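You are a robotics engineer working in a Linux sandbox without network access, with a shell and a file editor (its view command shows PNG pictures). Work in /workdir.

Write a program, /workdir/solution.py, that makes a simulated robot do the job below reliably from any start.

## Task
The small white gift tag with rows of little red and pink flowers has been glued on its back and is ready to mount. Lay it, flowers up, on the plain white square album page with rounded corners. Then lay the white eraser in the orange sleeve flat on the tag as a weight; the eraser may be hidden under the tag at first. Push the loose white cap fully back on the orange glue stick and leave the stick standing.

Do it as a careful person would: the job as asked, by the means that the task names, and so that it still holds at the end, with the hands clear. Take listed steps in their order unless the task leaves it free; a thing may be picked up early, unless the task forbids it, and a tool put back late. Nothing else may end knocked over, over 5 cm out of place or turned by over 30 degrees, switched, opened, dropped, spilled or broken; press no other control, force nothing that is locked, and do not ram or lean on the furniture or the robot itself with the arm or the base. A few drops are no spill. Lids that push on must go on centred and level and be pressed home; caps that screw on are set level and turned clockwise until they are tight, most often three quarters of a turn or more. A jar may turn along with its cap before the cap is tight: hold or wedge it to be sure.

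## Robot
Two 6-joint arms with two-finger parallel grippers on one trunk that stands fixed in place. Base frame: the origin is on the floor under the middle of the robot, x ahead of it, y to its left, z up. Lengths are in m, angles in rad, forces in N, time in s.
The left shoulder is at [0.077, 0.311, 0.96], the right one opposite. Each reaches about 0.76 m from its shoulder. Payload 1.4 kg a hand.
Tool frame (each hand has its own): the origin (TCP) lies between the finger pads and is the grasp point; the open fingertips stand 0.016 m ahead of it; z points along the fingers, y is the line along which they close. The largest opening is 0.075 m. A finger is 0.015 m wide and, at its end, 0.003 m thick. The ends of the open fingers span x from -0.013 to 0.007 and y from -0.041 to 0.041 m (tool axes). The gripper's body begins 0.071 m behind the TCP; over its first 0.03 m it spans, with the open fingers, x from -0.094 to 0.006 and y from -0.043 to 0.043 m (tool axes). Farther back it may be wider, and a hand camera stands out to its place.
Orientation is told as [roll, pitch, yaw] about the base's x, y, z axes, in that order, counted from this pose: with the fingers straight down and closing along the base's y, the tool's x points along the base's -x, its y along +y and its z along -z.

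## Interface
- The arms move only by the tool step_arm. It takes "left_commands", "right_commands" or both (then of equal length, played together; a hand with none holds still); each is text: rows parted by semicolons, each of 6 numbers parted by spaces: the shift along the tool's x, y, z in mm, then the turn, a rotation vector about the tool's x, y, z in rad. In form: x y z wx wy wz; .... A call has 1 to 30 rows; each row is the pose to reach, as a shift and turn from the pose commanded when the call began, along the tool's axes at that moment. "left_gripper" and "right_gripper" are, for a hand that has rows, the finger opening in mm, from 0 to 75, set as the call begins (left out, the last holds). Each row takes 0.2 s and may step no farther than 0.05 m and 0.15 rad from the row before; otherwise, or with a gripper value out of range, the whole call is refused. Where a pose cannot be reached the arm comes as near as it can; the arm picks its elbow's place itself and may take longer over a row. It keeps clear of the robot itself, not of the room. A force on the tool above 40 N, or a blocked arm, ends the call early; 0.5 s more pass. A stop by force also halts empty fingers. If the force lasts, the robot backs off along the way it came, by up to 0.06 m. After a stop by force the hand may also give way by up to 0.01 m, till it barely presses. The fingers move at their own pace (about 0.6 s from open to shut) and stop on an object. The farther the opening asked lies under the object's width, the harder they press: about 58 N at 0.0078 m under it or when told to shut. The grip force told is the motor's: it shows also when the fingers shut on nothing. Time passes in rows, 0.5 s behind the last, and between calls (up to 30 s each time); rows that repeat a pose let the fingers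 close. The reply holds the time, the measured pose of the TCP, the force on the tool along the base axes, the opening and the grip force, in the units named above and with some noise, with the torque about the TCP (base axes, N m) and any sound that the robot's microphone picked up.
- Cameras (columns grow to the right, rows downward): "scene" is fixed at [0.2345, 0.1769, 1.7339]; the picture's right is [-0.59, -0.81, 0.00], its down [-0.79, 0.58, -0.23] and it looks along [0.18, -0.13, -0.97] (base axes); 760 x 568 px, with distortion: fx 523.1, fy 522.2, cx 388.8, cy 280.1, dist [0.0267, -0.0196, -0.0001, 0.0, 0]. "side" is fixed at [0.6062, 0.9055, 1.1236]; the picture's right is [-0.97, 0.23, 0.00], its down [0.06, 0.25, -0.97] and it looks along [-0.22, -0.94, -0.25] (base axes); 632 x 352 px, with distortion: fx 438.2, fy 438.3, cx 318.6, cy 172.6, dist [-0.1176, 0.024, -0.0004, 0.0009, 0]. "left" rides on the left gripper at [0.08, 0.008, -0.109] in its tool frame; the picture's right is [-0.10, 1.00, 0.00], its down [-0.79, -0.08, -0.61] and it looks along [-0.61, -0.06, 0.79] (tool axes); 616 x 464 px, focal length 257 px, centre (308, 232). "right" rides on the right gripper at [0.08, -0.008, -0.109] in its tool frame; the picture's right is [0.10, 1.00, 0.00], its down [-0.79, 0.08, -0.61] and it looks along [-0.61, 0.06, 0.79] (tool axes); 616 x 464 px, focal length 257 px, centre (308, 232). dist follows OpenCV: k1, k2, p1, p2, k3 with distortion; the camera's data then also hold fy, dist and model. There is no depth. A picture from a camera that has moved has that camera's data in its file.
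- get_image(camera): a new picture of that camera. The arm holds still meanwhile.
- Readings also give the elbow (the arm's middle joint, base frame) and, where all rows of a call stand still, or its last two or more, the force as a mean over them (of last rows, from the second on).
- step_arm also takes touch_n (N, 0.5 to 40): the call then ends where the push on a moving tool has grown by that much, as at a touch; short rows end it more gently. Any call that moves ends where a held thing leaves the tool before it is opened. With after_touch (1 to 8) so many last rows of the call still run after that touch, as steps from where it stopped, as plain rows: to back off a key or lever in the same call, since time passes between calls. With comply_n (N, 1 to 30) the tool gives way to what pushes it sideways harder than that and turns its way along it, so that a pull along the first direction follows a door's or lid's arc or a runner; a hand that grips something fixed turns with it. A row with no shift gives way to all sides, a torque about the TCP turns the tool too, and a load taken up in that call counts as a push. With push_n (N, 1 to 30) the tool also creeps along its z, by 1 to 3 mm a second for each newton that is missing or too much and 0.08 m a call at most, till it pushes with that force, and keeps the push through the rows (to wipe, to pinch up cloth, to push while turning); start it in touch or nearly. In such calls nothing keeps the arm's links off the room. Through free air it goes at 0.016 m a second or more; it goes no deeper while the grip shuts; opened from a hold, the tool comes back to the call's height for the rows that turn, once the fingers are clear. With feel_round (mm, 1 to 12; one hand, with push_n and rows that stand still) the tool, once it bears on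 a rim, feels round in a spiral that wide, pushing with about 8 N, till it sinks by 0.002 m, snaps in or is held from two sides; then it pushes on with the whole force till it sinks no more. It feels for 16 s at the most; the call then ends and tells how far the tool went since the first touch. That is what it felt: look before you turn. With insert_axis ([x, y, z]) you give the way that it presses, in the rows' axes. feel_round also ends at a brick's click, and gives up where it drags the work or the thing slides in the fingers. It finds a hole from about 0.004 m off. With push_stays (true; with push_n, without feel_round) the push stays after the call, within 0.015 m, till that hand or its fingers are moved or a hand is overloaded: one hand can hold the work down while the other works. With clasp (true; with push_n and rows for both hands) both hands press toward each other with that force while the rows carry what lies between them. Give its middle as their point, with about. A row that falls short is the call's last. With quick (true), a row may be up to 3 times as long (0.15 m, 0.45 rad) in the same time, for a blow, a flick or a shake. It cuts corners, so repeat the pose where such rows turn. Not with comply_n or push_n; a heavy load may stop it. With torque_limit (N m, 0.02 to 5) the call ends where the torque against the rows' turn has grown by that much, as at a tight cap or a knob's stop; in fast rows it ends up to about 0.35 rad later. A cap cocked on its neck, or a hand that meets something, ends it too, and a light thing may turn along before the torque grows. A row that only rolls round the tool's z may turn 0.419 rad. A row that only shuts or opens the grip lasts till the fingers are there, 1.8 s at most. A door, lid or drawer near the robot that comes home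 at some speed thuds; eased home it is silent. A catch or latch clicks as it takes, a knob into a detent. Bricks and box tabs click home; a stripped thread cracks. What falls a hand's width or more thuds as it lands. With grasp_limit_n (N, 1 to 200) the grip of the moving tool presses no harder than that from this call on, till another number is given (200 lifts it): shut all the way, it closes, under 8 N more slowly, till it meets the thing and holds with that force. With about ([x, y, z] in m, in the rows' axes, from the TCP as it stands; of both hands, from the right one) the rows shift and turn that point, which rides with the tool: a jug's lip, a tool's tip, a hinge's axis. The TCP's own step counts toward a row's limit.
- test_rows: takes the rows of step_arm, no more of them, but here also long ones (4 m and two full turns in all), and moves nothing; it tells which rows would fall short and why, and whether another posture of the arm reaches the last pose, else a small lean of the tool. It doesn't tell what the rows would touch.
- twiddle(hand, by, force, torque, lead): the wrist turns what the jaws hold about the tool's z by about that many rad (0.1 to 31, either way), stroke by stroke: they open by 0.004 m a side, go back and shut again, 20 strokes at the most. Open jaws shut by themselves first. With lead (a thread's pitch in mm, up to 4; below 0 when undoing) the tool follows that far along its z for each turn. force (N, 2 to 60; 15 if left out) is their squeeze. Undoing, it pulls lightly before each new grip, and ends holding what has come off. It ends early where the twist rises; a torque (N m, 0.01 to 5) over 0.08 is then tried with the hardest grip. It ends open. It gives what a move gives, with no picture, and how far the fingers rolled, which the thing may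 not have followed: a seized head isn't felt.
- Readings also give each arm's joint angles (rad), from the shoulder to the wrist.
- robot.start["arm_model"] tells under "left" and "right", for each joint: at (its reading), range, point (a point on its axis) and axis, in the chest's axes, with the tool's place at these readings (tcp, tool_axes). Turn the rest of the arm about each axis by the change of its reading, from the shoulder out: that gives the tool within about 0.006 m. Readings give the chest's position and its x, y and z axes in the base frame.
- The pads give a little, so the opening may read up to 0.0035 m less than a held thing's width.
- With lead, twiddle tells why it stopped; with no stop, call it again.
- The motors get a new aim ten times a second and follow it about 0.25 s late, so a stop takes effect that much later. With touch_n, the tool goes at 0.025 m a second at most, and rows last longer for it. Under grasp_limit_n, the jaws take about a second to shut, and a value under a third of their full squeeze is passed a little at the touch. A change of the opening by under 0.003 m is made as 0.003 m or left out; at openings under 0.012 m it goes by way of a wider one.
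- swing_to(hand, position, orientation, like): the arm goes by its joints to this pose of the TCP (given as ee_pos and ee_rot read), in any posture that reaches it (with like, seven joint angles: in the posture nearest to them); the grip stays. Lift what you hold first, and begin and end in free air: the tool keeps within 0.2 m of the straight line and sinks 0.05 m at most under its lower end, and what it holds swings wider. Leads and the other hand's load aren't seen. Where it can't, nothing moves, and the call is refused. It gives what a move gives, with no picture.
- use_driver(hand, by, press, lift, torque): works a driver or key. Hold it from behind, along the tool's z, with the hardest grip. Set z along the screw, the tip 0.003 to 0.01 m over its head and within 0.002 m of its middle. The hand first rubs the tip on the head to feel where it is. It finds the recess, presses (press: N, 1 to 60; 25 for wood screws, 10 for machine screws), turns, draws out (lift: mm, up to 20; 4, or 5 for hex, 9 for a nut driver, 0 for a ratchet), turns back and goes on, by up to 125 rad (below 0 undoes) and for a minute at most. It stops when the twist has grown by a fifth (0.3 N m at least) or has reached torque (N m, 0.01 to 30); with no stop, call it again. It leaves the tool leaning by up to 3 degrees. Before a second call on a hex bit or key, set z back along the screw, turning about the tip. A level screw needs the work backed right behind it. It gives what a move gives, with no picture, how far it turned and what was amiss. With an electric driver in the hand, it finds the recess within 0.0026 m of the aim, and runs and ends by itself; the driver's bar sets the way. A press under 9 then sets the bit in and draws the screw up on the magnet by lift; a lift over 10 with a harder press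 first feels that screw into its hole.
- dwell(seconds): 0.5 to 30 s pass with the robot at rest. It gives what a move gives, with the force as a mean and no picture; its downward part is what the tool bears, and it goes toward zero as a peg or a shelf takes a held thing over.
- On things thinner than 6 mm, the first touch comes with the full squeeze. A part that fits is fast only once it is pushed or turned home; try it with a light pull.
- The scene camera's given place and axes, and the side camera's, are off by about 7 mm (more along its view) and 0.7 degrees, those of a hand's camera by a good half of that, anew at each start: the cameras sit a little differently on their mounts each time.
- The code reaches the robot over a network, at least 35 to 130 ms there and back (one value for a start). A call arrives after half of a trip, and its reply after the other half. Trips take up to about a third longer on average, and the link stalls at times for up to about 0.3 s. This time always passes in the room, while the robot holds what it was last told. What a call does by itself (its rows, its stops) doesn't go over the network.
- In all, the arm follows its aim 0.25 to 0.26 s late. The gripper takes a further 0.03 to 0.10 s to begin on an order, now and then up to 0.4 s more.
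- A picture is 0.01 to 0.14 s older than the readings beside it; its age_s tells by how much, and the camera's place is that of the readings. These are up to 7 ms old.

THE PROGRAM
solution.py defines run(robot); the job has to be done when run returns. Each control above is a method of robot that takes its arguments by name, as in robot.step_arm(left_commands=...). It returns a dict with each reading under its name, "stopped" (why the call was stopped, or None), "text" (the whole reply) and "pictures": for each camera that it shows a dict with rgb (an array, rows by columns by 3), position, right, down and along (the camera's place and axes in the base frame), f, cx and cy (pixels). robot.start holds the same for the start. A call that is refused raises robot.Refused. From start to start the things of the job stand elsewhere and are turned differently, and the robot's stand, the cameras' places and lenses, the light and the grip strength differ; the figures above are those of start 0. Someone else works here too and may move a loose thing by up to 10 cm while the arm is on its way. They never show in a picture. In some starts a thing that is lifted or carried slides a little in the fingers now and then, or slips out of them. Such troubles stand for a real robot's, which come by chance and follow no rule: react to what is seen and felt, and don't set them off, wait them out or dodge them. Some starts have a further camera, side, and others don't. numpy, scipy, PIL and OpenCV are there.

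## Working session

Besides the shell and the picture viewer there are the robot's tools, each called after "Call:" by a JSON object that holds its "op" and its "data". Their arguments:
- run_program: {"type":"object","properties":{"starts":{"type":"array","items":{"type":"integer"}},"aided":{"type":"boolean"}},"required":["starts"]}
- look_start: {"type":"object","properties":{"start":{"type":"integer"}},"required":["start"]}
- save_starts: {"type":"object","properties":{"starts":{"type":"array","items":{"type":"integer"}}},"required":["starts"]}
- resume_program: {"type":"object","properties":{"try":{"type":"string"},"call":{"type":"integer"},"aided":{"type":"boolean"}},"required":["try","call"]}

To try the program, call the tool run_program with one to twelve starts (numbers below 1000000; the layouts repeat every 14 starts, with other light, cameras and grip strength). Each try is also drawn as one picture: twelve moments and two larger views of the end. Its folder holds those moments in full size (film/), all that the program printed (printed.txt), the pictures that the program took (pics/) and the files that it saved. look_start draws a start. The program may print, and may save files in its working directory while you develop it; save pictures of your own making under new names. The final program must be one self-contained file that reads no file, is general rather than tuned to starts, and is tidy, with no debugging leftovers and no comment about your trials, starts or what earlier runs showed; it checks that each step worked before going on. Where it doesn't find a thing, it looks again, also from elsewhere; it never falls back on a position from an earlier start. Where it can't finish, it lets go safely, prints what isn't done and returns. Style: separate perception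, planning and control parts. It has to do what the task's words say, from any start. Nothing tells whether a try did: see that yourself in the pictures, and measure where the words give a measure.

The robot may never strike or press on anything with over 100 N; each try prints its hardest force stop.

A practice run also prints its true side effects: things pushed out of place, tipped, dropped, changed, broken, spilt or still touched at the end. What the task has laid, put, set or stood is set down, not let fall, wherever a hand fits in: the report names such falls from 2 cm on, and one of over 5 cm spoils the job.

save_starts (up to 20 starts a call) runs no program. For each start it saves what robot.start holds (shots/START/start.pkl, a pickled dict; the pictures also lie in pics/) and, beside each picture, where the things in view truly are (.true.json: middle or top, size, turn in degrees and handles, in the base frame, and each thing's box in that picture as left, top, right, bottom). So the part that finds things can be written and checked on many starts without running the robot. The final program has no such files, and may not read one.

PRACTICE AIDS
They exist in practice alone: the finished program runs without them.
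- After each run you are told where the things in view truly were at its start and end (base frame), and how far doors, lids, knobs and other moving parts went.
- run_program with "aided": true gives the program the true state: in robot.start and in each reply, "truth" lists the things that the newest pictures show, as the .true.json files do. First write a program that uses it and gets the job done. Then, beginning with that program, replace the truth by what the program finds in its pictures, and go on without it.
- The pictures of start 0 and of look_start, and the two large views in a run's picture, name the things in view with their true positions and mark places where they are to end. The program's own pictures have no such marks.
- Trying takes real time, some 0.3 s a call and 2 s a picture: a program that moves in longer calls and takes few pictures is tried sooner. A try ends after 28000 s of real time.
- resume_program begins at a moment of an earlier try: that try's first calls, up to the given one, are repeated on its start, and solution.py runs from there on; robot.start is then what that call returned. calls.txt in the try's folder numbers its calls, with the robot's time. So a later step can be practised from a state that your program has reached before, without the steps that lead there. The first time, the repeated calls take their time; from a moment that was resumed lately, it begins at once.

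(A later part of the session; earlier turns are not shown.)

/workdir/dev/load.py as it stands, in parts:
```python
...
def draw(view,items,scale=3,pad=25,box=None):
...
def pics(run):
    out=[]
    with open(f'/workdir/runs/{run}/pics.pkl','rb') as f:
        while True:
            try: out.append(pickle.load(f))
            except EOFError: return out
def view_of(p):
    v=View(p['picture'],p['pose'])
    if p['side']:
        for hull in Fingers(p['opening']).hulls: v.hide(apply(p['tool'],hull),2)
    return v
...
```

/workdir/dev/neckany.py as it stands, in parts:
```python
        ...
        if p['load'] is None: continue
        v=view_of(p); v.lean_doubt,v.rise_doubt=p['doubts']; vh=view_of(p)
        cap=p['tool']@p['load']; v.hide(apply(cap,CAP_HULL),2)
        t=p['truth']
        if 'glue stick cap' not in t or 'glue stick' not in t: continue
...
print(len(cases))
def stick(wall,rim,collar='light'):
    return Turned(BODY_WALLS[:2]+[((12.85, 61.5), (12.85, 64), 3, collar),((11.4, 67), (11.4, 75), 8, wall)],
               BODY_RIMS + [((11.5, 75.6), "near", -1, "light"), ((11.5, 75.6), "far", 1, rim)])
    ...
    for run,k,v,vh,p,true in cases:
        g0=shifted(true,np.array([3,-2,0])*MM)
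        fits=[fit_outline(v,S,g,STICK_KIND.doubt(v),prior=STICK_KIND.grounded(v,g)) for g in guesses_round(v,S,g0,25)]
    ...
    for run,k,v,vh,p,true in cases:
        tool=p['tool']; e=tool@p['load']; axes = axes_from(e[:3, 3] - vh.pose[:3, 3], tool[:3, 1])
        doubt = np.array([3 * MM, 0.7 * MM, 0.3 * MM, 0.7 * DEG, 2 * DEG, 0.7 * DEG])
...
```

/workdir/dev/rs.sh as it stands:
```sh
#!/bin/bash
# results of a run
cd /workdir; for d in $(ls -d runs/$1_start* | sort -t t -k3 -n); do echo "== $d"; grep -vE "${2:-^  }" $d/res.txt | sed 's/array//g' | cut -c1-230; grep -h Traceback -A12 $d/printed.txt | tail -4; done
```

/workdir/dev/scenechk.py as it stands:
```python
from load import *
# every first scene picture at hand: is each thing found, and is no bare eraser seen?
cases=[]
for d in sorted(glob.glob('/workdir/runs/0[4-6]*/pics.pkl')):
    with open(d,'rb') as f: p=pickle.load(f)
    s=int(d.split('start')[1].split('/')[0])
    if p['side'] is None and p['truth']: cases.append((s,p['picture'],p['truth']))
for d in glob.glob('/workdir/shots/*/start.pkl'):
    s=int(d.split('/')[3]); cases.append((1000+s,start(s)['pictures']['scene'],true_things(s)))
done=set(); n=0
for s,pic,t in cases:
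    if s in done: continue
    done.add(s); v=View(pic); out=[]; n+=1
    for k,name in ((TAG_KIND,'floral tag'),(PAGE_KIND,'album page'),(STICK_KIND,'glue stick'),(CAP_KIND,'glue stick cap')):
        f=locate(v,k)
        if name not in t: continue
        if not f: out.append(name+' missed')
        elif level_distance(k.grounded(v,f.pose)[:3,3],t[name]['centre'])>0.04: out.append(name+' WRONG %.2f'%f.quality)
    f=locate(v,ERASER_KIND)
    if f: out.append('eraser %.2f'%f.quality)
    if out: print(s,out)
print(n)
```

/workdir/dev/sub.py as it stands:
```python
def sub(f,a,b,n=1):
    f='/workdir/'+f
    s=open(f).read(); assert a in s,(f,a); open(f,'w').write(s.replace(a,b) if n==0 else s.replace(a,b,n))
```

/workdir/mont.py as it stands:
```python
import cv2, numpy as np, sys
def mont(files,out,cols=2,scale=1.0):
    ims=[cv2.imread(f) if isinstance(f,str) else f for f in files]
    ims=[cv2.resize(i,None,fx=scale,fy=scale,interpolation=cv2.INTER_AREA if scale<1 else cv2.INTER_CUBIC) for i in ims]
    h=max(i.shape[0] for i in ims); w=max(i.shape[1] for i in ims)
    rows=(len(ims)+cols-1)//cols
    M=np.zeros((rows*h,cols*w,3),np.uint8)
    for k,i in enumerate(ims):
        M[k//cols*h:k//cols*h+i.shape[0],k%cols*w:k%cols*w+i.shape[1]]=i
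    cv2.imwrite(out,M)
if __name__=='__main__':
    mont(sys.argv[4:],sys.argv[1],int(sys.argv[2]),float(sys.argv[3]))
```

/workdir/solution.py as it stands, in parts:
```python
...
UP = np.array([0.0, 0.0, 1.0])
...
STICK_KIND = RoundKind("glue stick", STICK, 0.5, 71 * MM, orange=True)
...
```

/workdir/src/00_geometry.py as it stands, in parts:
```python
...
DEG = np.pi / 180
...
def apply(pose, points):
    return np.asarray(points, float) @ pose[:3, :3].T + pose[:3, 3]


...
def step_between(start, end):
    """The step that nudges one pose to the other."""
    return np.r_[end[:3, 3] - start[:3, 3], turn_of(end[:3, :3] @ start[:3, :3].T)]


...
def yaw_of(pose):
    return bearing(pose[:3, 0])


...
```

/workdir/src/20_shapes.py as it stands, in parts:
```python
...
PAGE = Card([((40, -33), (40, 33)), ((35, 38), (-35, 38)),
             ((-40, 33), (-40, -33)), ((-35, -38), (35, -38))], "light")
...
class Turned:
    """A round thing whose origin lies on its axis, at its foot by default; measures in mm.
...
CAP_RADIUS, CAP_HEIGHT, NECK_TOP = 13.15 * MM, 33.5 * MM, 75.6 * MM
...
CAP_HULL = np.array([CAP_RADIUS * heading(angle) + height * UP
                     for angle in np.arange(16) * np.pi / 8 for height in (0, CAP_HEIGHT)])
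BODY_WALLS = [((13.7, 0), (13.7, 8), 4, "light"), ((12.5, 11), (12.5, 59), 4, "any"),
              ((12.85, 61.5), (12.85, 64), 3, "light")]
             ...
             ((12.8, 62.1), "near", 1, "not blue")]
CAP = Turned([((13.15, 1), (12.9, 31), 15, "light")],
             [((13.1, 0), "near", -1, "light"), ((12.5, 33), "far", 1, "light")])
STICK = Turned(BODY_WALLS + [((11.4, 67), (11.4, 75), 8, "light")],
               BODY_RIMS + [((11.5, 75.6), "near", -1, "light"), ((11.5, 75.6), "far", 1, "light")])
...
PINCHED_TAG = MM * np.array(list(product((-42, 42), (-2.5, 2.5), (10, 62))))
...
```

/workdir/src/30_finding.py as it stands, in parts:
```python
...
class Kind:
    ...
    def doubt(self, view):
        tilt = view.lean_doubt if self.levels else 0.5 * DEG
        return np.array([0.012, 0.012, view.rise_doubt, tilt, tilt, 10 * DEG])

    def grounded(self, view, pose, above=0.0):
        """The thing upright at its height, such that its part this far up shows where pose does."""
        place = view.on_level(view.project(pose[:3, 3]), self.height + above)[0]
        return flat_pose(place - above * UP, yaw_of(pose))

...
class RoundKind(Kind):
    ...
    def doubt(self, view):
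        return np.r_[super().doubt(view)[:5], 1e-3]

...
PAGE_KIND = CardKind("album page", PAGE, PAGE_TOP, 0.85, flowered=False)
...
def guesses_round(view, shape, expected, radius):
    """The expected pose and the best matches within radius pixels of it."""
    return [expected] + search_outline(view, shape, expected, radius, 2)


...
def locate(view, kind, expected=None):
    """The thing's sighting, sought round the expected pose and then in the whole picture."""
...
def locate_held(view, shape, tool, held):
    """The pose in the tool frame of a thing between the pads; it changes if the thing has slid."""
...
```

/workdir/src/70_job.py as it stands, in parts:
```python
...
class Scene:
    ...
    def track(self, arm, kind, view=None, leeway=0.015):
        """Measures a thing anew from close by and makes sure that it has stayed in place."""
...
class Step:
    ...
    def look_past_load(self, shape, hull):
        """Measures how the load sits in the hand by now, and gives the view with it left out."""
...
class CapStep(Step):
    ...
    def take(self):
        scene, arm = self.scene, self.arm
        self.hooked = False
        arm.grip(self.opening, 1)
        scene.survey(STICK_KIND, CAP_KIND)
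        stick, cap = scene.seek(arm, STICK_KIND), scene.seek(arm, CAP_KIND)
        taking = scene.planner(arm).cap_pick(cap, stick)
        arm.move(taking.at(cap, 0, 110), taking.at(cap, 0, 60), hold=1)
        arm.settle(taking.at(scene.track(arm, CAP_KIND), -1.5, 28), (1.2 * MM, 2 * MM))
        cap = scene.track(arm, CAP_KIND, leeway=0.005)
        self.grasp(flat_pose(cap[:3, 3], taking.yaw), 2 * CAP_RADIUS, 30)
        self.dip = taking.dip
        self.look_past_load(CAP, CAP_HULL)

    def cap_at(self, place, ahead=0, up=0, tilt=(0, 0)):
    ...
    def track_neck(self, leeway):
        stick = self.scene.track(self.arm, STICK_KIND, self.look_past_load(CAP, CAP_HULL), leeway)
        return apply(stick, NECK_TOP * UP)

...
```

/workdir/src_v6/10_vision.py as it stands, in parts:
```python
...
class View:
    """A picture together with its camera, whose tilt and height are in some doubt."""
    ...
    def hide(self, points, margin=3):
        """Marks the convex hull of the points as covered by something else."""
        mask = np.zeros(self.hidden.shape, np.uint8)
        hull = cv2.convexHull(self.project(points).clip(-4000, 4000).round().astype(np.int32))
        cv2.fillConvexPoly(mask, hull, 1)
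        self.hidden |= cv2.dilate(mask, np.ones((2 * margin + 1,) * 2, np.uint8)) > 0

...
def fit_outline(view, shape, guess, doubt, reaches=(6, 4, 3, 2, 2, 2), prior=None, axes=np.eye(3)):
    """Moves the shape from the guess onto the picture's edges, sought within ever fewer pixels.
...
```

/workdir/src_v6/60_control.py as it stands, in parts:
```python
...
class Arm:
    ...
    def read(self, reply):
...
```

```bash
cd /workdir/dev && python3 - <<'EOF'
s=open('neckany.py').read()
s=s.replace("""        v=view_of(p); v.lean_doubt,v.rise_doubt=p['doubts']; vh=view_of(p)
        cap=p['tool']@p['load']; v.hide(apply(cap,CAP_HULL),2)
""","""        cap=p['tool']@p['load']; v=vh=None
""")
s=s.replace("""        g0=shifted""","""        v=view_of(p); v.lean_doubt,v.rise_doubt=p['doubts']; v.hide(apply(p['tool']@p['load'],CAP_HULL),2)
        g0=shifted""")
s=s.replace("        tool=p['tool']; e=","        vh=view_of(p); tool=p['tool']; e=")
open('neckany.py','w').write(s)
EOF
time python3 neckany.py; free -m | head -2; df -h /workdir | tail -1
```

```text
127
now q [0.39 0.53 0.6  0.67] err mean [ 0.56 -0.18  0.1 ] sd [1.56 0.33 1.38] max [ 5.48  0.84 10.  ]
wall any q [0.45 0.57 0.62 0.68] err mean [ 0.65 -0.18  0.05] sd [1.43 0.33 1.4 ] max [4.92 0.85 9.62]
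wall+collar any q [0.46 0.58 0.63 0.68] err mean [ 0.59 -0.17  0.03] sd [1.41 0.33 1.3 ] max [4.99 0.85 9.52]
all any q [0.39 0.59 0.63 0.68] err mean [ 0.67 -0.17 -0.02] sd [1.58 0.34 1.43] max [ 7.43  0.88 10.38]
cap now [0.21 0.3  0.46 0.56] [-0.    0.12 -0.24  0.01 -0.29  0.  ] [0.92 0.71 0.52 0.34 1.42 0.16] [6.88 4.51 3.49 2.34 5.52 1.07]
cap any [0.38 0.57 0.66 0.76] [-0.1   0.05 -0.12  0.03 -0.36  0.  ] [0.72 0.31 0.45 0.32 1.55 0.15] [4.51 3.15 2.77 1.03 7.96 0.5 ]
               total        used        free      shared  buff/cache   available
Mem:            3984         359        2359          13        1495        3625
/dev/vda        252G   11G   71G  14% /
real	0m48.432s
user	0m46.643s
sys	0m1.767s
```

```bash
cd /workdir/dev && python3 - <<'EOF'
s=open('neckany.py').read()
s=s[:s.index('def stick(')]+'''
ANY=Turned([((13.15, 1), (12.9, 31), 15, "any")],[((13.1, 0), "near", -1, "any"), ((12.5, 33), "far", 1, "any")])
ims=[]
for run,k,v,vh,p,true in cases:
    vh=view_of(p); tool=p['tool']
    a=locate_held(vh,CAP,tool,p['load']); b=locate_held(vh,ANY,tool,p['load'])
    sc=np.repeat([1e3,57.3],3)
    da,db=step_between(p['load'],a)*sc,step_between(p['load'],b)*sc
    if np.abs(da-db)[:3].max()>1.0 or np.abs(da-db)[3:].max()>3:
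        print(run,k,da,db); ims.append(draw(vh,[(CAP,tool@a),(ANY,tool@b)],4,12))
if ims: mont(ims[:12],'/workdir/v/a.png',4,1)
'''
open('capany.py','w').write(s)
EOF
python3 capany.py
```

```text
127
056_start41 23 [ 0.  0.  0. -0. -0. -0.] [ 0.47 -0.05  0.58  0.63  3.4  -0.43]
056_start44 23 [ 0.  0.  0.  0. -0.  0.] [-2.42  0.14 -0.84  0.16  2.04 -0.13]
056_start44 24 [ 0.  0.  0.  0. -0.  0.] [-3.03  0.05 -0.99  0.13  0.08 -0.06]
056_start44 25 [ 0.  0.  0.  0. -0.  0.] [-2.93  0.03 -1.16 -0.08 -1.06  0.06]
061_start61 23 [ 0.  0.  0. -0. -0. -0.] [-1.04 -0.03 -0.61  0.09 -1.64  0.01]
061_start61 24 [ 0.  0.  0. -0. -0. -0.] [-1.33  0.04 -1.15 -0.3  -3.68  0.24]
061_start62 24 [ 0.  0.  0.  0.  0. -0.] [-2.38  0.02 -1.03  0.01  0.73 -0.03]
062_start69 27 [ 0.  0.  0.  0. -0.  0.] [ 0.59 -0.01  0.26  0.44  3.28 -0.34]
```

View /workdir/v/a.png

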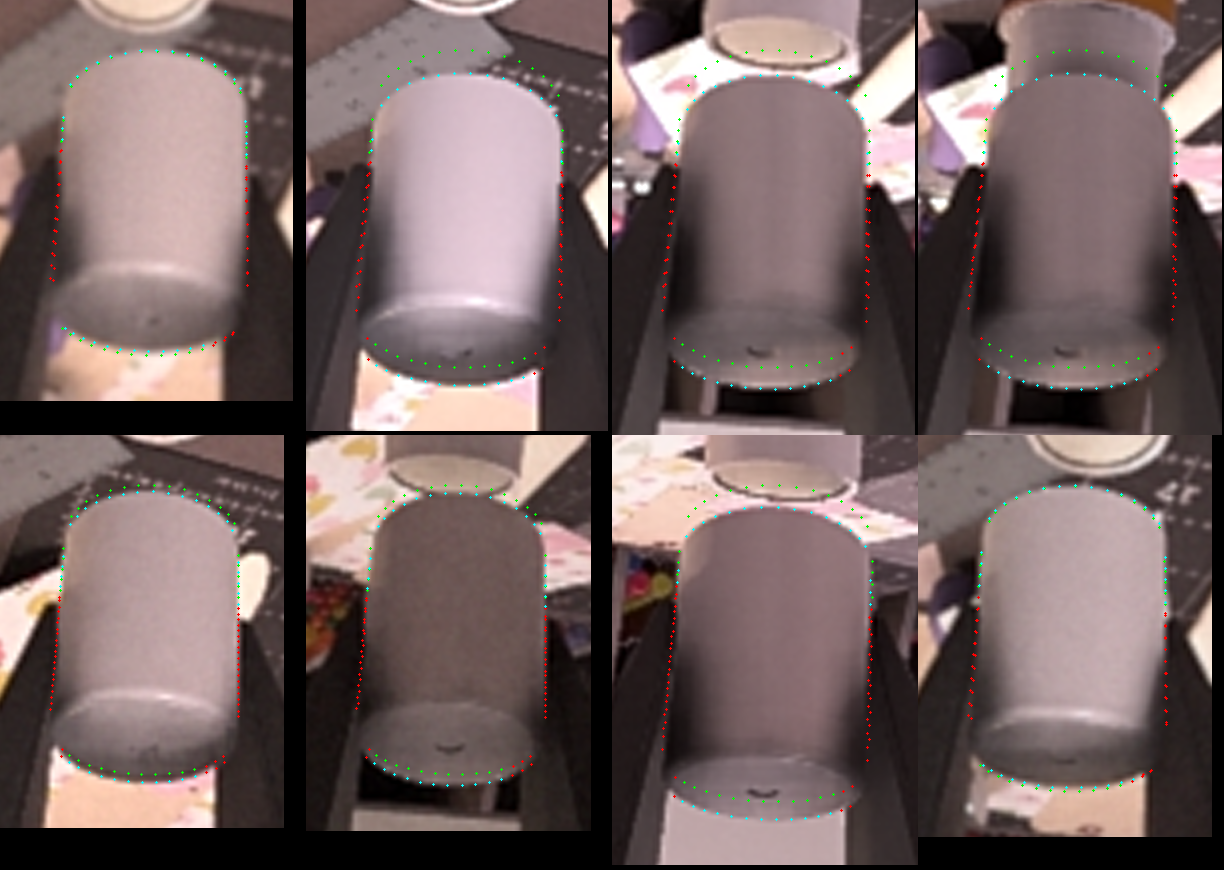

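```bash
cd /workdir/dev && python3 - <<'EOF'
from sub import sub
sub('src/20_shapes.py','''CAP = Turned([((13.15, 1), (12.9, 31), 15, "light")],
             [((13.1, 0), "near", -1, "light"), ((12.5, 33), "far", 1, "light")])
STICK = Turned(BODY_WALLS + [((11.4, 67), (11.4, 75), 8, "light")],''','''# A standing cap shows against the dark table, a held one against anything.
CAP, HELD_CAP = (Turned([((13.15, 1), (12.9, 31), 15, tone)],
                        [((13.1, 0), "near", -1, tone), ((12.5, 33), "far", 1, tone)])
                 for tone in ("light", "any"))
STICK = Turned(BODY_WALLS + [((11.4, 67), (11.4, 75), 8, "any")],''')
sub('src/70_job.py','''        self.look_past_load(CAP, CAP_HULL)
''','''        self.look_past_load(HELD_CAP, CAP_HULL)
''')
sub('src/70_job.py','''        stick = self.scene.track(self.arm, STICK_KIND, self.look_past_load(CAP, CAP_HULL), leeway)
        return apply(stick, NECK_TOP * UP)''','''        view = self.look_past_load(HELD_CAP, CAP_HULL)
        return apply(self.scene.track(self.arm, STICK_KIND, view, leeway), NECK_TOP * UP)''')
EOF
python3 scenechk.py; cd ..; ./mkfinal.sh; awk 'length>100' solution.py; ./mk.sh
```

```text
57 ['album page missed']
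65 ['eraser 0.51']
1033 ['glue stick cap missed']
1026 ['glue stick missed']
91
1830 lines; longer than 100: []
used once: []
undefined: []
unused in outline {'eye'}
unused in outline {'eye'}
unused in back_off {'start_over'}
```

Call:
{"op": "run_program", "data": {"starts": [65,69,76,77,78,79,80,81,82,83,84,85], "aided": true}}

```text
start 65: the program ran to its end; ended at 133 s after 120 calls; force stops 0; side effects: none; picture: runs/063_start65/film.png
truly, at the start (base frame, m): floral tag middle [0.449, 0.26, 0.772], turned -90.0 degrees; album page middle [0.499, 0.016, 0.76], turned 67.0 degrees; eraser middle [0.45, 0.26, 0.766], turned -90.0 degrees; glue stick middle [0.445, -0.126, 0.803], turned -148.0 degrees; glue core middle [0.445, -0.126, 0.823], slid to -0.0 (shut 0.0, open 0.012); glue stick cap middle [0.39, -0.15, 0.777], turned -90.0 degrees; glue stick knob middle [0.445, -0.126, 0.764], turned to -0.0 degrees (shut 0.0, open 720.0); plain gift tag middle [0.633, 0.465, 0.76], turned 121.0 degrees
truly, at the end (base frame, m): floral tag middle [0.499, 0.015, 0.761], turned -115.0 degrees; album page middle [0.499, 0.016, 0.76], turned 67.0 degrees; eraser middle [0.497, 0.014, 0.767], turned -115.0 degrees; glue stick middle [0.444, -0.127, 0.803], turned -148.0 degrees; glue stick cap middle [0.444, -0.127, 0.841], turned -92.0 degrees; glue core middle [0.444, -0.127, 0.823], slid to -0.0 (shut 0.0, open 0.012); plain gift tag middle [0.633, 0.465, 0.76], turned 121.0 degrees; rubber stamp middle [0.65, -0.46, 0.792], turned -80.0 degrees; glue stick knob middle [0.444, -0.127, 0.764], turned to -0.0 degrees (shut 0.0, open 720.0)
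truly, parts that move: glue core slides from 0 (shut) to 12 (open) mm: -0 at the start, -0 to -0 on the way, -0 at the end; glue stick knob turns from 0 (shut) to 720 (open) degrees: -0 at the start, -0 to -0 on the way, -0 at the end; clip jaw turns from 0 (shut) to 32 (open) degrees: 2 at the start, 2 to 2 on the way, 2 at the end; tag end turns from 0 (shut) to 80 (open) degrees: 0 at the start, 0 to 0 on the way, 0 at the end; tin lid turns from 0 (shut) to 115 (open) degrees: -0 at the start, -0 to -0 on the way, -0 at the end; booklet cover turns from 0 (shut) to 178 (open) degrees: -0 at the start, -0 to -0 on the way, -0 at the end; tag end turns from 0 (shut) to 80 (open) degrees: -0 at the start, -0 to -0 on the way, -0 at the end; tag end turns from 0 (shut) to 80 (open) degrees: 0 at the start, 0 to 0 on the way, 0 at the end

start 69: the program ran to its end; ended at 131 s after 117 calls; force stops 0; side effects: none; picture: runs/063_start69/film.png
truly, at the start (base frame, m): floral tag middle [0.499, 0.21, 0.772], turned -90.0 degrees; album page middle [0.559, 0.062, 0.76], turned -159.0 degrees; eraser middle [0.5, 0.21, 0.766], turned -90.0 degrees; glue stick middle [0.61, -0.207, 0.803], turned -128.0 degrees; glue stick cap middle [0.44, -0.2, 0.777], turned -90.0 degrees; glue core middle [0.61, -0.207, 0.823], slid to -0.0 (shut 0.0, open 0.012)
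truly, at the end (base frame, m): floral tag middle [0.563, 0.068, 0.761], turned -69.0 degrees; album page middle [0.559, 0.062, 0.76], turned -159.0 degrees; eraser middle [0.563, 0.065, 0.767], turned -67.0 degrees; glue stick middle [0.61, -0.207, 0.803], turned -128.0 degrees
truly, parts that move: glue core slides from 0 (shut) to 12 (open) mm: -0 at the start, -0 to -0 on the way, 0 at the end; clip jaw turns from 0 (shut) to 32 (open) degrees: 2 at the start, 2 to 2 on the way, 2 at the end; tag end turns from 0 (shut) to 80 (open) degrees: 0 at the start, 0 to 0 on the way, 0 at the end; tin lid turns from 0 (shut) to 115 (open) degrees: -0 at the start, -0 to -0 on the way, -0 at the end; booklet cover turns from 0 (shut) to 178 (open) degrees: -0 at the start, -0 to -0 on the way, -0 at the end; tag end turns from 0 (shut) to 80 (open) degrees: -0 at the start, -0 to -0 on the way, -0 at the end; tag end turns from 0 (shut) to 80 (open) degrees: 0 at the start, 0 to 0 on the way, 0 at the end; glue stick knob turns from 0 (shut) to 720 (open) degrees: -0 at the start, -0 to -0 on the way, 0 at the end

start 76: the program ran to its end; ended at 138 s after 123 calls; force stops 0; side effects: none; picture: runs/063_start76/film.png
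truly, at the start (base frame, m): floral tag middle [0.499, 0.26, 0.772], turned -90.0 degrees; album page middle [0.531, -0.038, 0.76], turned 34.0 degrees; eraser middle [0.5, 0.26, 0.766], turned -90.0 degrees; glue stick middle [0.603, -0.134, 0.803], turned 88.0 degrees; glue stick cap middle [0.44, -0.15, 0.777], turned -90.0 degrees; glue core middle [0.603, -0.134, 0.823], slid to -0.0 (shut 0.0, open 0.012); glue stick knob middle [0.603, -0.134, 0.764], turned to -0.0 degrees (shut 0.0, open 720.0)
truly, at the end (base frame, m): floral tag middle [0.532, -0.039, 0.761], turned -146.0 degrees; album page middle [0.531, -0.038, 0.76], turned 34.0 degrees; eraser middle [0.529, -0.041, 0.767], turned -145.0 degrees; glue stick middle [0.601, -0.135, 0.803], turned 88.0 degrees
truly, parts that move: glue core slides from 0 (shut) to 12 (open) mm: -0 at the start, -0 to -0 on the way, 0 at the end; glue stick knob turns from 0 (shut) to 720 (open) degrees: -0 at the start, -0 to -0 on the way, 0 at the end; tag end turns from 0 (shut) to 80 (open) degrees: 0 at the start, 0 to 0 on the way, 0 at the end; clip jaw turns from 0 (shut) to 32 (open) degrees: 2 at the start, 2 to 2 on the way, 2 at the end; tin lid turns from 0 (shut) to 115 (open) degrees: -0 at the start, -0 to -0 on the way, -0 at the end; tag end turns from 0 (shut) to 80 (open) degrees: 0 at the start, 0 to 0 on the way, 0 at the end; booklet cover turns from 0 (shut) to 178 (open) degrees: -0 at the start, -0 to -0 on the way, -0 at the end; tag end turns from 0 (shut) to 80 (open) degrees: -0 at the start, -0 to -0 on the way, -0 at the end

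start 77: the program ran to its end; ended at 116 s after 107 calls; force stops 0; side effects: none; picture: runs/063_start77/film.png
truly, at the start (base frame, m): floral tag middle [0.499, 0.21, 0.772], turned -90.0 degrees; album page middle [0.446, 0.028, 0.76], turned 34.0 degrees; eraser middle [0.5, 0.21, 0.766], turned -90.0 degrees; glue stick middle [0.515, -0.344, 0.803], turned -141.0 degrees; glue stick cap middle [0.44, -0.2, 0.777], turned -90.0 degrees; glue core middle [0.515, -0.344, 0.823], slid to -0.0 (shut 0.0, open 0.012); glue stick knob middle [0.515, -0.344, 0.764], turned to -0.0 degrees (shut 0.0, open 720.0); plain gift tag middle [0.683, 0.415, 0.76], turned 121.0 degrees
truly, at the end (base frame, m): floral tag middle [0.446, 0.027, 0.761], turned -147.0 degrees; album page middle [0.446, 0.028, 0.76], turned 34.0 degrees; eraser middle [0.443, 0.026, 0.767], turned -147.0 degrees; glue stick middle [0.515, -0.344, 0.803], turned -141.0 degrees; glue stick cap middle [0.515, -0.344, 0.841], turned -109.0 degrees; glue core middle [0.515, -0.344, 0.823], slid to 0.0 (shut 0.0, open 0.012); glue stick knob middle [0.515, -0.344, 0.764], turned to 0.1 degrees (shut 0.0, open 720.0)
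truly, parts that move: glue core slides from 0 (shut) to 12 (open) mm: -0 at the start, -0 to -0 on the way, 0 at the end; glue stick knob turns from 0 (shut) to 720 (open) degrees: -0 at the start, -0 to 0.1 on the way, 0.1 at the end; tag end turns from 0 (shut) to 80 (open) degrees: 0 at the start, 0 to 0 on the way, 0 at the end; clip jaw turns from 0 (shut) to 32 (open) degrees: 2 at the start, 2 to 2 on the way, 2 at the end; tin lid turns from 0 (shut) to 115 (open) degrees: -0 at the start, -0 to -0 on the way, -0 at the end; tag end turns from 0 (shut) to 80 (open) degrees: 0 at the start, 0 to 0 on the way, 0 at the end; booklet cover turns from 0 (shut) to 178 (open) degrees: -0 at the start, -0 to -0 on the way, -0 at the end; tag end turns from 0 (shut) to 80 (open) degrees: -0 at the start, -0 to -0 on the way, -0 at the end

start 78: the program ran to its end; ended at 115 s after 109 calls; force stops 0; side effects: none; picture: runs/063_start78/film.png
truly, at the start (base frame, m): floral tag middle [0.549, 0.21, 0.772], turned -90.0 degrees; album page middle [0.571, 0.095, 0.76], turned 118.0 degrees; eraser middle [0.55, 0.21, 0.766], turned -90.0 degrees; glue stick middle [0.464, -0.254, 0.803], turned 128.0 degrees; glue core middle [0.464, -0.254, 0.823], slid to -0.0 (shut 0.0, open 0.012); glue stick knob middle [0.464, -0.254, 0.764], turned to -0.0 degrees (shut 0.0, open 720.0); glue stick cap middle [0.49, -0.2, 0.777], turned -90.0 degrees
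truly, at the end (base frame, m): floral tag middle [0.573, 0.1, 0.761], turned -63.0 degrees; album page middle [0.571, 0.095, 0.76], turned 118.0 degrees; eraser middle [0.573, 0.098, 0.767], turned -63.0 degrees; glue stick middle [0.463, -0.254, 0.803], turned 128.0 degrees; glue stick cap middle [0.463, -0.254, 0.841], turned -121.0 degrees; glue stick knob middle [0.463, -0.254, 0.764], turned to 0.0 degrees (shut 0.0, open 720.0)
truly, parts that move: glue core slides from 0 (shut) to 12 (open) mm: -0 at the start, -0 to -0 on the way, 0 at the end; glue stick knob turns from 0 (shut) to 720 (open) degrees: -0 at the start, -0 to -0 on the way, 0 at the end; tag end turns from 0 (shut) to 80 (open) degrees: 0 at the start, 0 to 0 on the way, 0 at the end; clip jaw turns from 0 (shut) to 32 (open) degrees: 2 at the start, 2 to 2 on the way, 2 at the end; tin lid turns from 0 (shut) to 115 (open) degrees: -0 at the start, -0 to -0 on the way, -0 at the end; booklet cover turns from 0 (shut) to 178 (open) degrees: -0 at the start, -0 to -0 on the way, -0 at the end; tag end turns from 0 (shut) to 80 (open) degrees: -0 at the start, -0 to -0 on the way, -0 at the end; tag end turns from 0 (shut) to 80 (open) degrees: -0 at the start, -0 to -0 on the way, -0 at the end

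start 79: the program ran to its end; ended at 119 s after 109 calls; force stops 0; side effects: none; picture: runs/063_start79/film.png
truly, at the start (base frame, m): floral tag middle [0.449, 0.26, 0.772], turned -90.0 degrees; album page middle [0.499, 0.016, 0.76], turned 67.0 degrees; eraser middle [0.45, 0.26, 0.766], turned -90.0 degrees; glue stick middle [0.445, -0.126, 0.803], turned -148.0 degrees; glue core middle [0.445, -0.126, 0.823], slid to -0.0 (shut 0.0, open 0.012); glue stick cap middle [0.39, -0.15, 0.777], turned -90.0 degrees; glue stick knob middle [0.445, -0.126, 0.764], turned to -0.0 degrees (shut 0.0, open 720.0)
truly, at the end (base frame, m): floral tag middle [0.5, 0.017, 0.761], turned -114.0 degrees; album page middle [0.499, 0.016, 0.76], turned 67.0 degrees; eraser middle [0.497, 0.015, 0.767], turned -114.0 degrees; glue stick middle [0.441, -0.127, 0.803], turned -147.0 degrees; glue stick cap middle [0.441, -0.127, 0.841], turned -94.0 degrees; glue core middle [0.441, -0.127, 0.823], slid to -0.0 (shut 0.0, open 0.012); plain gift tag middle [0.633, 0.465, 0.76], turned 121.0 degrees; rubber stamp middle [0.65, -0.46, 0.792], turned -80.0 degrees
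truly, parts that move: glue core slides from 0 (shut) to 12 (open) mm: -0 at the start, -0 to -0 on the way, -0 at the end; glue stick knob turns from 0 (shut) to 720 (open) degrees: -0 at the start, -0 to -0 on the way, -0 at the end; clip jaw turns from 0 (shut) to 32 (open) degrees: 2 at the start, 2 to 2 on the way, 2 at the end; tag end turns from 0 (shut) to 80 (open) degrees: 0 at the start, 0 to 0 on the way, 0 at the end; tin lid turns from 0 (shut) to 115 (open) degrees: -0 at the start, -0 to -0 on the way, -0 at the end; booklet cover turns from 0 (shut) to 178 (open) degrees: -0 at the start, -0 to -0 on the way, -0 at the end; tag end turns from 0 (shut) to 80 (open) degrees: -0 at the start, -0 to -0 on the way, -0 at the end; tag end turns from 0 (shut) to 80 (open) degrees: 0 at the start, 0 to 0 on the way, 0 at the end

start 80: the program ran to its end; ended at 119 s after 106 calls; force stops 0; side effects: none; picture: runs/063_start80/film.png
truly, at the start (base frame, m): floral tag middle [0.499, 0.21, 0.772], turned -90.0 degrees; album page middle [0.482, -0.049, 0.76], turned 90.0 degrees; eraser middle [0.5, 0.21, 0.766], turned -90.0 degrees; glue stick middle [0.491, -0.258, 0.803], turned -103.0 degrees; glue core middle [0.491, -0.258, 0.823], slid to -0.0 (shut 0.0, open 0.012); glue stick cap middle [0.44, -0.2, 0.777], turned -90.0 degrees; glue stick knob middle [0.491, -0.258, 0.764], turned to -0.0 degrees (shut 0.0, open 720.0)
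truly, at the end (base frame, m): floral tag middle [0.485, -0.047, 0.761], turned -92.0 degrees; album page middle [0.482, -0.049, 0.76], turned 90.0 degrees; eraser middle [0.485, -0.049, 0.767], turned -90.0 degrees; glue stick middle [0.487, -0.258, 0.803], turned -102.0 degrees; glue stick cap middle [0.487, -0.258, 0.841], turned -103.0 degrees; glue stick knob middle [0.487, -0.258, 0.764], turned to -0.0 degrees (shut 0.0, open 720.0)
truly, parts that move: glue core slides from 0 (shut) to 12 (open) mm: -0 at the start, -0 to -0 on the way, -0 at the end; glue stick knob turns from 0 (shut) to 720 (open) degrees: -0 at the start, -0 to -0 on the way, -0 at the end; tag end turns from 0 (shut) to 80 (open) degrees: 0 at the start, 0 to 0 on the way, 0 at the end; clip jaw turns from 0 (shut) to 32 (open) degrees: 2 at the start, 2 to 2 on the way, 2 at the end; tin lid turns from 0 (shut) to 115 (open) degrees: -0 at the start, -0 to -0 on the way, -0 at the end; tag end turns from 0 (shut) to 80 (open) degrees: 0 at the start, 0 to 0 on the way, 0 at the end; tag end turns from 0 (shut) to 80 (open) degrees: 0 at the start, 0 to 0 on the way, 0 at the end; booklet cover turns from 0 (shut) to 178 (open) degrees: -0 at the start, -0 to -0 on the way, -0 at the end

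start 81: the program ran to its end; ended at 129 s after 121 calls; force stops 0; side effects: none; picture: runs/063_start81/film.png
truly, at the start (base frame, m): floral tag middle [0.499, 0.21, 0.772], turned -90.0 degrees; album page middle [0.523, 0.034, 0.76], turned -85.0 degrees; eraser middle [0.5, 0.21, 0.766], turned -90.0 degrees; glue stick middle [0.622, -0.227, 0.803], turned 18.0 degrees; glue stick cap middle [0.44, -0.2, 0.777], turned -90.0 degrees; glue core middle [0.622, -0.227, 0.823], slid to -0.0 (shut 0.0, open 0.012); glue stick knob middle [0.622, -0.227, 0.764], turned to -0.0 degrees (shut 0.0, open 720.0)
truly, at the end (base frame, m): floral tag middle [0.525, 0.038, 0.761], turned -88.0 degrees; album page middle [0.523, 0.034, 0.76], turned -85.0 degrees; eraser middle [0.524, 0.035, 0.767], turned -88.0 degrees; glue stick middle [0.62, -0.227, 0.803], turned 17.0 degrees
truly, parts that move: glue core slides from 0 (shut) to 12 (open) mm: -0 at the start, -0 to -0 on the way, 0 at the end; glue stick knob turns from 0 (shut) to 720 (open) degrees: -0 at the start, -0 to 0.1 on the way, 0.1 at the end; clip jaw turns from 0 (shut) to 32 (open) degrees: 2 at the start, 2 to 2 on the way, 2 at the end; tag end turns from 0 (shut) to 80 (open) degrees: 0 at the start, 0 to 0 on the way, 0 at the end; tin lid turns from 0 (shut) to 115 (open) degrees: -0 at the start, -0 to -0 on the way, -0 at the end; booklet cover turns from 0 (shut) to 178 (open) degrees: -0 at the start, -0 to -0 on the way, -0 at the end; tag end turns from 0 (shut) to 80 (open) degrees: -0 at the start, -0 to -0 on the way, -0 at the end; tag end turns from 0 (shut) to 80 (open) degrees: 0 at the start, 0 to 0 on the way, 0 at the end

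start 82: the program ran to its end; ended at 118 s after 107 calls; force stops 0; side effects: none; picture: runs/063_start82/film.png
truly, at the start (base frame, m): floral tag middle [0.549, 0.21, 0.772], turned -90.0 degrees; album page middle [0.674, -0.007, 0.76], turned -150.0 degrees; eraser middle [0.55, 0.21, 0.766], turned -90.0 degrees; glue stick middle [0.543, -0.143, 0.803], turned -72.0 degrees; glue stick cap middle [0.49, -0.2, 0.777], turned -90.0 degrees; glue core middle [0.543, -0.143, 0.823], slid to -0.0 (shut 0.0, open 0.012); glue stick knob middle [0.543, -0.143, 0.764], turned to -0.0 degrees (shut 0.0, open 720.0)
truly, at the end (base frame, m): floral tag middle [0.675, -0.007, 0.761], turned -138.0 degrees; album page middle [0.674, -0.007, 0.76], turned -150.0 degrees; eraser middle [0.67, -0.006, 0.767], turned -136.0 degrees; glue stick middle [0.543, -0.143, 0.803], turned -72.0 degrees
truly, parts that move: glue core slides from 0 (shut) to 12 (open) mm: -0 at the start, -0 to -0 on the way, 0 at the end; glue stick knob turns from 0 (shut) to 720 (open) degrees: -0 at the start, -0 to -0 on the way, 0 at the end; clip jaw turns from 0 (shut) to 32 (open) degrees: 2 at the start, 2 to 2 on the way, 2 at the end; tag end turns from 0 (shut) to 80 (open) degrees: 0 at the start, 0 to 0 on the way, 0 at the end; tin lid turns from 0 (shut) to 115 (open) degrees: -0 at the start, -0 to -0 on the way, -0 at the end; booklet cover turns from 0 (shut) to 178 (open) degrees: -0 at the start, -0 to -0 on the way, -0 at the end; tag end turns from 0 (shut) to 80 (open) degrees: -0 at the start, -0 to -0 on the way, -0 at the end; tag end turns from 0 (shut) to 80 (open) degrees: 0 at the start, 0 to 0 on the way, 0 at the end

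start 83: the program ran to its end; ended at 114 s after 104 calls; force stops 0; side effects: none; picture: runs/063_start83/film.png
truly, at the start (base frame, m): floral tag middle [0.499, 0.21, 0.772], turned -90.0 degrees; album page middle [0.559, 0.062, 0.76], turned -159.0 degrees; eraser middle [0.5, 0.21, 0.766], turned -90.0 degrees; glue stick middle [0.61, -0.207, 0.803], turned -128.0 degrees; glue stick cap middle [0.44, -0.2, 0.777], turned -90.0 degrees; glue core middle [0.61, -0.207, 0.823], slid to -0.0 (shut 0.0, open 0.012); glue stick knob middle [0.61, -0.207, 0.764], turned to -0.0 degrees (shut 0.0, open 720.0)
truly, at the end (base frame, m): floral tag middle [0.561, 0.066, 0.761], turned -70.0 degrees; album page middle [0.559, 0.062, 0.76], turned -159.0 degrees; eraser middle [0.56, 0.06, 0.767], turned -69.0 degrees; glue stick middle [0.609, -0.208, 0.803], turned -128.0 degrees
truly, parts that move: glue core slides from 0 (shut) to 12 (open) mm: -0 at the start, -0 to -0 on the way, 0 at the end; glue stick knob turns from 0 (shut) to 720 (open) degrees: -0 at the start, -0 to -0 on the way, 0 at the end; tag end turns from 0 (shut) to 80 (open) degrees: 0 at the start, 0 to 0 on the way, 0 at the end; clip jaw turns from 0 (shut) to 32 (open) degrees: 2 at the start, 2 to 2 on the way, 2 at the end; tin lid turns from 0 (shut) to 115 (open) degrees: -0 at the start, -0 to -0 on the way, -0 at the end; booklet cover turns from 0 (shut) to 178 (open) degrees: -0 at the start, -0 to -0 on the way, -0 at the end; tag end turns from 0 (shut) to 80 (open) degrees: -0 at the start, -0 to -0 on the way, -0 at the end; tag end turns from 0 (shut) to 80 (open) degrees: 0 at the start, 0 to 0 on the way, 0 at the end

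start 84: the program ran to its end; ended at 124 s after 111 calls; force stops 0; side effects: none; picture: runs/063_start84/film.png
truly, at the start (base frame, m): floral tag middle [0.549, 0.26, 0.772], turned -90.0 degrees; album page middle [0.501, -0.004, 0.76], turned -84.0 degrees; eraser middle [0.55, 0.26, 0.766], turned -90.0 degrees; glue stick middle [0.564, -0.086, 0.803], turned 30.0 degrees; glue stick cap middle [0.49, -0.15, 0.777], turned -90.0 degrees; glue core middle [0.564, -0.086, 0.823], slid to -0.0 (shut 0.0, open 0.012); glue stick knob middle [0.564, -0.086, 0.764], turned to -0.0 degrees (shut 0.0, open 720.0)
truly, at the end (base frame, m): floral tag middle [0.505, -0.001, 0.761], turned -85.0 degrees; album page middle [0.501, -0.004, 0.76], turned -84.0 degrees; eraser middle [0.506, -0.003, 0.767], turned -84.0 degrees; glue stick middle [0.564, -0.086, 0.803], turned 30.0 degrees
truly, parts that move: glue core slides from 0 (shut) to 12 (open) mm: -0 at the start, -0 to -0 on the way, 0 at the end; glue stick knob turns from 0 (shut) to 720 (open) degrees: -0 at the start, -0 to -0 on the way, 0 at the end; clip jaw turns from 0 (shut) to 32 (open) degrees: 2 at the start, 2 to 2 on the way, 2 at the end; tag end turns from 0 (shut) to 80 (open) degrees: 0 at the start, 0 to 0 on the way, 0 at the end; tin lid turns from 0 (shut) to 115 (open) degrees: -0 at the start, -0 to -0 on the way, -0 at the end; booklet cover turns from 0 (shut) to 178 (open) degrees: -0 at the start, -0 to -0 on the way, -0 at the end; tag end turns from 0 (shut) to 80 (open) degrees: -0 at the start, -0 to -0 on the way, -0 at the end; pliers handle turns from 0 (shut) to 8 (open) degrees: -0 at the start, -0 to -0 on the way, -0 at the end

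start 85: the program ran to its end; ended at 119 s after 111 calls; force stops 0; side effects: none; picture: runs/063_start85/film.png
truly, at the start (base frame, m): floral tag middle [0.499, 0.26, 0.772], turned -90.0 degrees; album page middle [0.464, -0.014, 0.76], turned -2.0 degrees; eraser middle [0.5, 0.26, 0.766], turned -90.0 degrees; glue stick middle [0.477, -0.237, 0.803], turned -41.0 degrees; glue core middle [0.477, -0.237, 0.823], slid to -0.0 (shut 0.0, open 0.012); glue stick cap middle [0.44, -0.15, 0.777], turned -90.0 degrees; glue stick knob middle [0.477, -0.237, 0.764], turned to -0.0 degrees (shut 0.0, open 720.0)
truly, at the end (base frame, m): floral tag middle [0.467, -0.012, 0.761], turned -93.0 degrees; album page middle [0.464, -0.014, 0.76], turned -2.0 degrees; eraser middle [0.467, -0.015, 0.767], turned -91.0 degrees; glue stick middle [0.477, -0.237, 0.803], turned -41.0 degrees; glue stick cap middle [0.477, -0.237, 0.841], turned -106.0 degrees; glue core middle [0.477, -0.237, 0.823], slid to 0.0 (shut 0.0, open 0.012); glue stick knob middle [0.477, -0.237, 0.764], turned to 0.0 degrees (shut 0.0, open 720.0)
truly, parts that move: glue core slides from 0 (shut) to 12 (open) mm: -0 at the start, -0 to -0 on the way, 0 at the end; glue stick knob turns from 0 (shut) to 720 (open) degrees: -0 at the start, -0 to -0 on the way, 0 at the end; tag end turns from 0 (shut) to 80 (open) degrees: 0 at the start, 0 to 0 on the way, 0 at the end; tin lid turns from 0 (shut) to 115 (open) degrees: -0 at the start, -0 to -0 on the way, -0 at the end; tag end turns from 0 (shut) to 80 (open) degrees: 0 at the start, 0 to 0 on the way, 0 at the end; booklet cover turns from 0 (shut) to 178 (open) degrees: -0 at the start, -0 to -0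 on the way, -0 at the end; tag end turns from 0 (shut) to 80 (open) degrees: -0 at the start, -0 to -0 on the way, -0 at the end; clip jaw turns from 0 (shut) to 32 (open) degrees: 2 at the start, 2 to 2 on the way, 2 at the end
```

```bash
cd /workdir && cp -r src src_v7; dev/rs.sh 063 '^  (seat|over|eraser z|eraser rel|capped)|^eraser|^tag on' | sed -E 's/tag\[.*cap\[/cap[/' | cut -c1-120 | tr '\n' ' ' | sed 's/== runs./\n/g'; echo; python3 dev/margins.py 063 | cut -c1-200
```

```text
063_start65 END cap[444,-127,841]-92/0 
063_start69 END cap[610,-207,841]-98/0 
063_start76 TROUBLE the album page is no longer in its place cap[440,-150,777]-90/0 SLID [ 1.14  0.1   0.93  0.27  2.68 -0.19] SLID [-0.24  0.19 -0.26 -0.51 -2.57  0.28] END cap[601,-135,841]-95/0 
063_start77 SLID [-1.46 -0.12 -0.52  0.65  2.87 -0.43] SLID [-0.34 -0.01 -0.76 -0.3  -4.03  0.26] SLID [ 0.27 -0.05  0.22  0.08  2.97 -0.14] END cap[515,-344,841]-109/0 
063_start78 END cap[463,-254,841]-121/0 
063_start79 SLID [ 0.46  0.11  0.18  0.23  3.   -0.19] END cap[441,-127,841]-94/0 
063_start80 END cap[487,-258,841]-103/0 
063_start81 TROUBLE the eraser has moved cap[440,-200,777]-90/0 END cap[620,-227,841]-95/0 
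063_start82 END cap[543,-143,841]-86/0 
063_start83 SLID [ 0.46  0.06  0.81  0.39  3.52 -0.26] SLID [-0.42 -0.17 -0.13  0.23 -3.26 -0.04] END cap[609,-208,841]-97/0 
063_start84 SLID [-1.21  0.07 -0.17  0.44  3.42 -0.29] END cap[564,-86,841]-86/0 
063_start85 SLID [ 1.02  0.05  1.02  0.25  3.14 -0.17] END cap[477,-237,841]-106/0 
capped-open 12 median 0.32 max 0.35 low 0.21:063_69 0.23:063_81 0.23:063_83 0.24:063_76 0.3:063_78 0.3:063_84 0.32:063_85
confirm 4 median 0.64 max 0.66 low 0.03:063_76/6 0.58:063_79/21 0.64:063_78/21 0.66:063_65/21
fit album page 74 median 0.97 max 0.99 low 0.59:063_76/6 0.93:063_76/19 0.94:063_76/18 0.95:063_69/16 0.95:063_76/20 0.95:063_76/9 0.95:063_77/15
fit cap 36 median 0.88 max 0.95 low 0.62:063_79/21 0.64:063_78/21 0.66:063_65/21 0.75:063_85/21 0.76:063_80/21 0.77:063_76/25 0.78:063_65/19
fit capped glue stick 12 median 0.75 max 0.82 low 0.67:063_83/31 0.68:063_69/33 0.69:063_76/37 0.7:063_65/35 0.74:063_81/35 0.74:063_84/34 0.75:063_82/31
fit eraser 50 median 0.84 max 0.92 low 0.64:063_82/12 0.73:063_82/11 0.79:063_84/12 0.8:063_65/10 0.8:063_83/10 0.8:063_84/11 0.81:063_76/16
fit floral tag 36 median 0.94 max 0.97 low 0.91:063_76/2 0.91:063_79/3 0.91:063_83/2 0.92:063_76/3 0.92:063_77/2 0.92:063_80/2 0.93:063_76/1
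fit glue stick 65 median 0.68 max 0.83 low 0.54:063_79/23 0.55:063_85/24 0.56:063_79/18 0.57:063_76/28 0.57:063_81/29 0.58:063_83/25 0.59:063_77/25
flowers long 24 median 64 max 65 low 62:063_82 62:063_82 63:063_65 63:063_76 63:063_80 63:063_80 63:063_85
flowers short 24 median 45 max 46 low 44:063_65 44:063_85 45:063_65 45:063_76 45:063_76 45:063_77 45:063_77
neck 61 median 0.72 max 0.82 low 0.6:063_65 0.61:063_65 0.63:063_65 0.65:063_82 0.65:063_82 0.66:063_65 0.66:063_77
ridge 12 median 2.1 max 2.2 low 2.03:063_82 2.05:063_76 2.06:063_81 2.08:063_83 2.1:063_77 2.1:063_78 2.1:063_80
```

```bash
cd /workdir && grep -A6 'PIC 6 left' runs/063_start76/dev.txt runs/056_start46/dev.txt | cut -c1-200; grep -h "seat" runs/063*/res.txt | sed -E 's/.*tilt \[ *(\S+) .*/\1/' | python3 -c "import sys,numpy as n;a=n.array([float(x) for x in sys.stdin]);print(len(a),a.mean(),a.std())"; grep -h "seat" runs/06[12]*/res.txt | sed -E 's/.*tilt \[ *(\S+) .*/\1/' | python3 -c "import sys,numpy as n;a=n.array([float(x) for x in sys.stdin]);print(len(a),a.mean(),a.std())"; cd dev; cat > pgfit.py <<'EOF'
from load import *
ims=[]
for run in ('063_start76','056_start46'):
    P=pics(run); p=P[6]; v=view_of(p); v.lean_doubt,v.rise_doubt=p['doubts']; v.hide(apply(p['tool'],PINCHED_TAG),2)
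    sv=View(P[5]['picture']); s=locate(sv,PAGE_KIND)
    if not s: sv=View(P[0]['picture']); s=locate(sv,PAGE_KIND); print('first')
    e=PAGE_KIND.grounded(sv,s.pose); print(e[:3,3],yaw_of(e)/DEG,p['truth'].get('album page',{}).get('centre'),p['doubts'])
    for r in (25,45):
        fits=[fit_outline(v,PAGE,g,PAGE_KIND.doubt(v),prior=PAGE_KIND.grounded(v,g)) for g in guesses_round(v,PAGE,e,r)]
        print(r,[(round(f.quality,2),round(f.visible,2)) for f in fits])
    f=max(fits,key=lambda f:f.quality)
    ims.append(draw(v,[(PAGE,e),(PAGE,f.pose)],3,30))
mont(ims,'/workdir/v/a.png',2,1)
EOF
python3 pgfit.py
```

```text
runs/063_start76/dev.txt:    PIC 6 left
runs/063_start76/dev.txt-    fits album page [(0.59, 0.73, 1), (0.41, 0.69, 1), (0.03, 0.72, 1)]
runs/063_start76/dev.txt-    fits album page []
runs/063_start76/dev.txt-    confirm 0.03 0.7222222222222222 [0.28 0.62 0.82]
runs/063_start76/dev.txt-RES TROUBLE the album page is no longer in its place tag[513,8,798]-146/31 page[531,-38,760]34/0 eraser[500,260,766]-90/0 stick[603,-134,803]88/0 cap[440,-150,777]-90/0
runs/063_start76/dev.txt-    l t 27.3 p [494.3  19.4 835.6] lag [-1.3 -0.2  3.1] lead [  2. -12.   6.   3.   2.   1.] F [ 2.6 -1.2 -3.7] w 0.2 g 6.4  
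runs/063_start76/dev.txt-    PIC 7 scene
--
runs/056_start46/dev.txt:    PIC 6 left
runs/056_start46/dev.txt-    fits album page [(0.63, 0.77, 1), (0.38, 0.8, 1), (0.13, 0.82, 1)]
runs/056_start46/dev.txt-    fits album page [(0.12, 0.54, 1), (0.12, 0.58, 1)]
runs/056_start46/dev.txt-    confirm 0.13 0.8222222222222222 [ 1.63 -0.08 -4.07]
runs/056_start46/dev.txt-RES TROUBLE the album page is no longer in its place tag[607,-66,799]-149/31 page[586,-77,760]-80/0 eraser[500,210,766]-90/0 stick[453,-326,803]-100/0 cap[440,-200,777]-90/0
runs/056_start46/dev.txt-    l t 31.6 p [592.8 -49.2 834.8] lag [-0.9 -0.8  8.3] lead [  1. -20.   7.   6.  -3.   0.] F [ 3.1 -0.9 -2.9] w 0.0 g 12.0  
runs/056_start46/dev.txt-    PIC 7 scene
61 1.1562295081967213 1.8459110007624482
129 1.0458914728682172 2.061035568865525
[ 0.52 -0.02  0.76] -145.83536780644366 [0.531, -0.038, 0.76] (np.float64(0.019460755557910003), np.float64(0.003670233903950521))
25 [(np.float64(0.03), np.float64(0.72)), (np.float64(0.59), np.float64(0.73)), (np.float64(0.41), np.float64(0.69))]
45 [(np.float64(0.03), np.float64(0.72)), (np.float64(0.59), np.float64(0.73)), (np.float64(0.41), np.float64(0.69))]
[ 0.61 -0.09  0.76] 100.51849231634193 [0.586, -0.077, 0.76] (np.float64(0.020529367472634532), np.float64(0.004194310938320307))
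25 [(np.float64(0.13), np.float64(0.82)), (np.float64(0.63), np.float64(0.77)), (np.float64(0.38), np.float64(0.8))]
45 [(np.float64(0.13), np.float64(0.82)), (np.float64(0.95), np.float64(0.77)), (np.float64(0.95), np.float64(0.77))]
```

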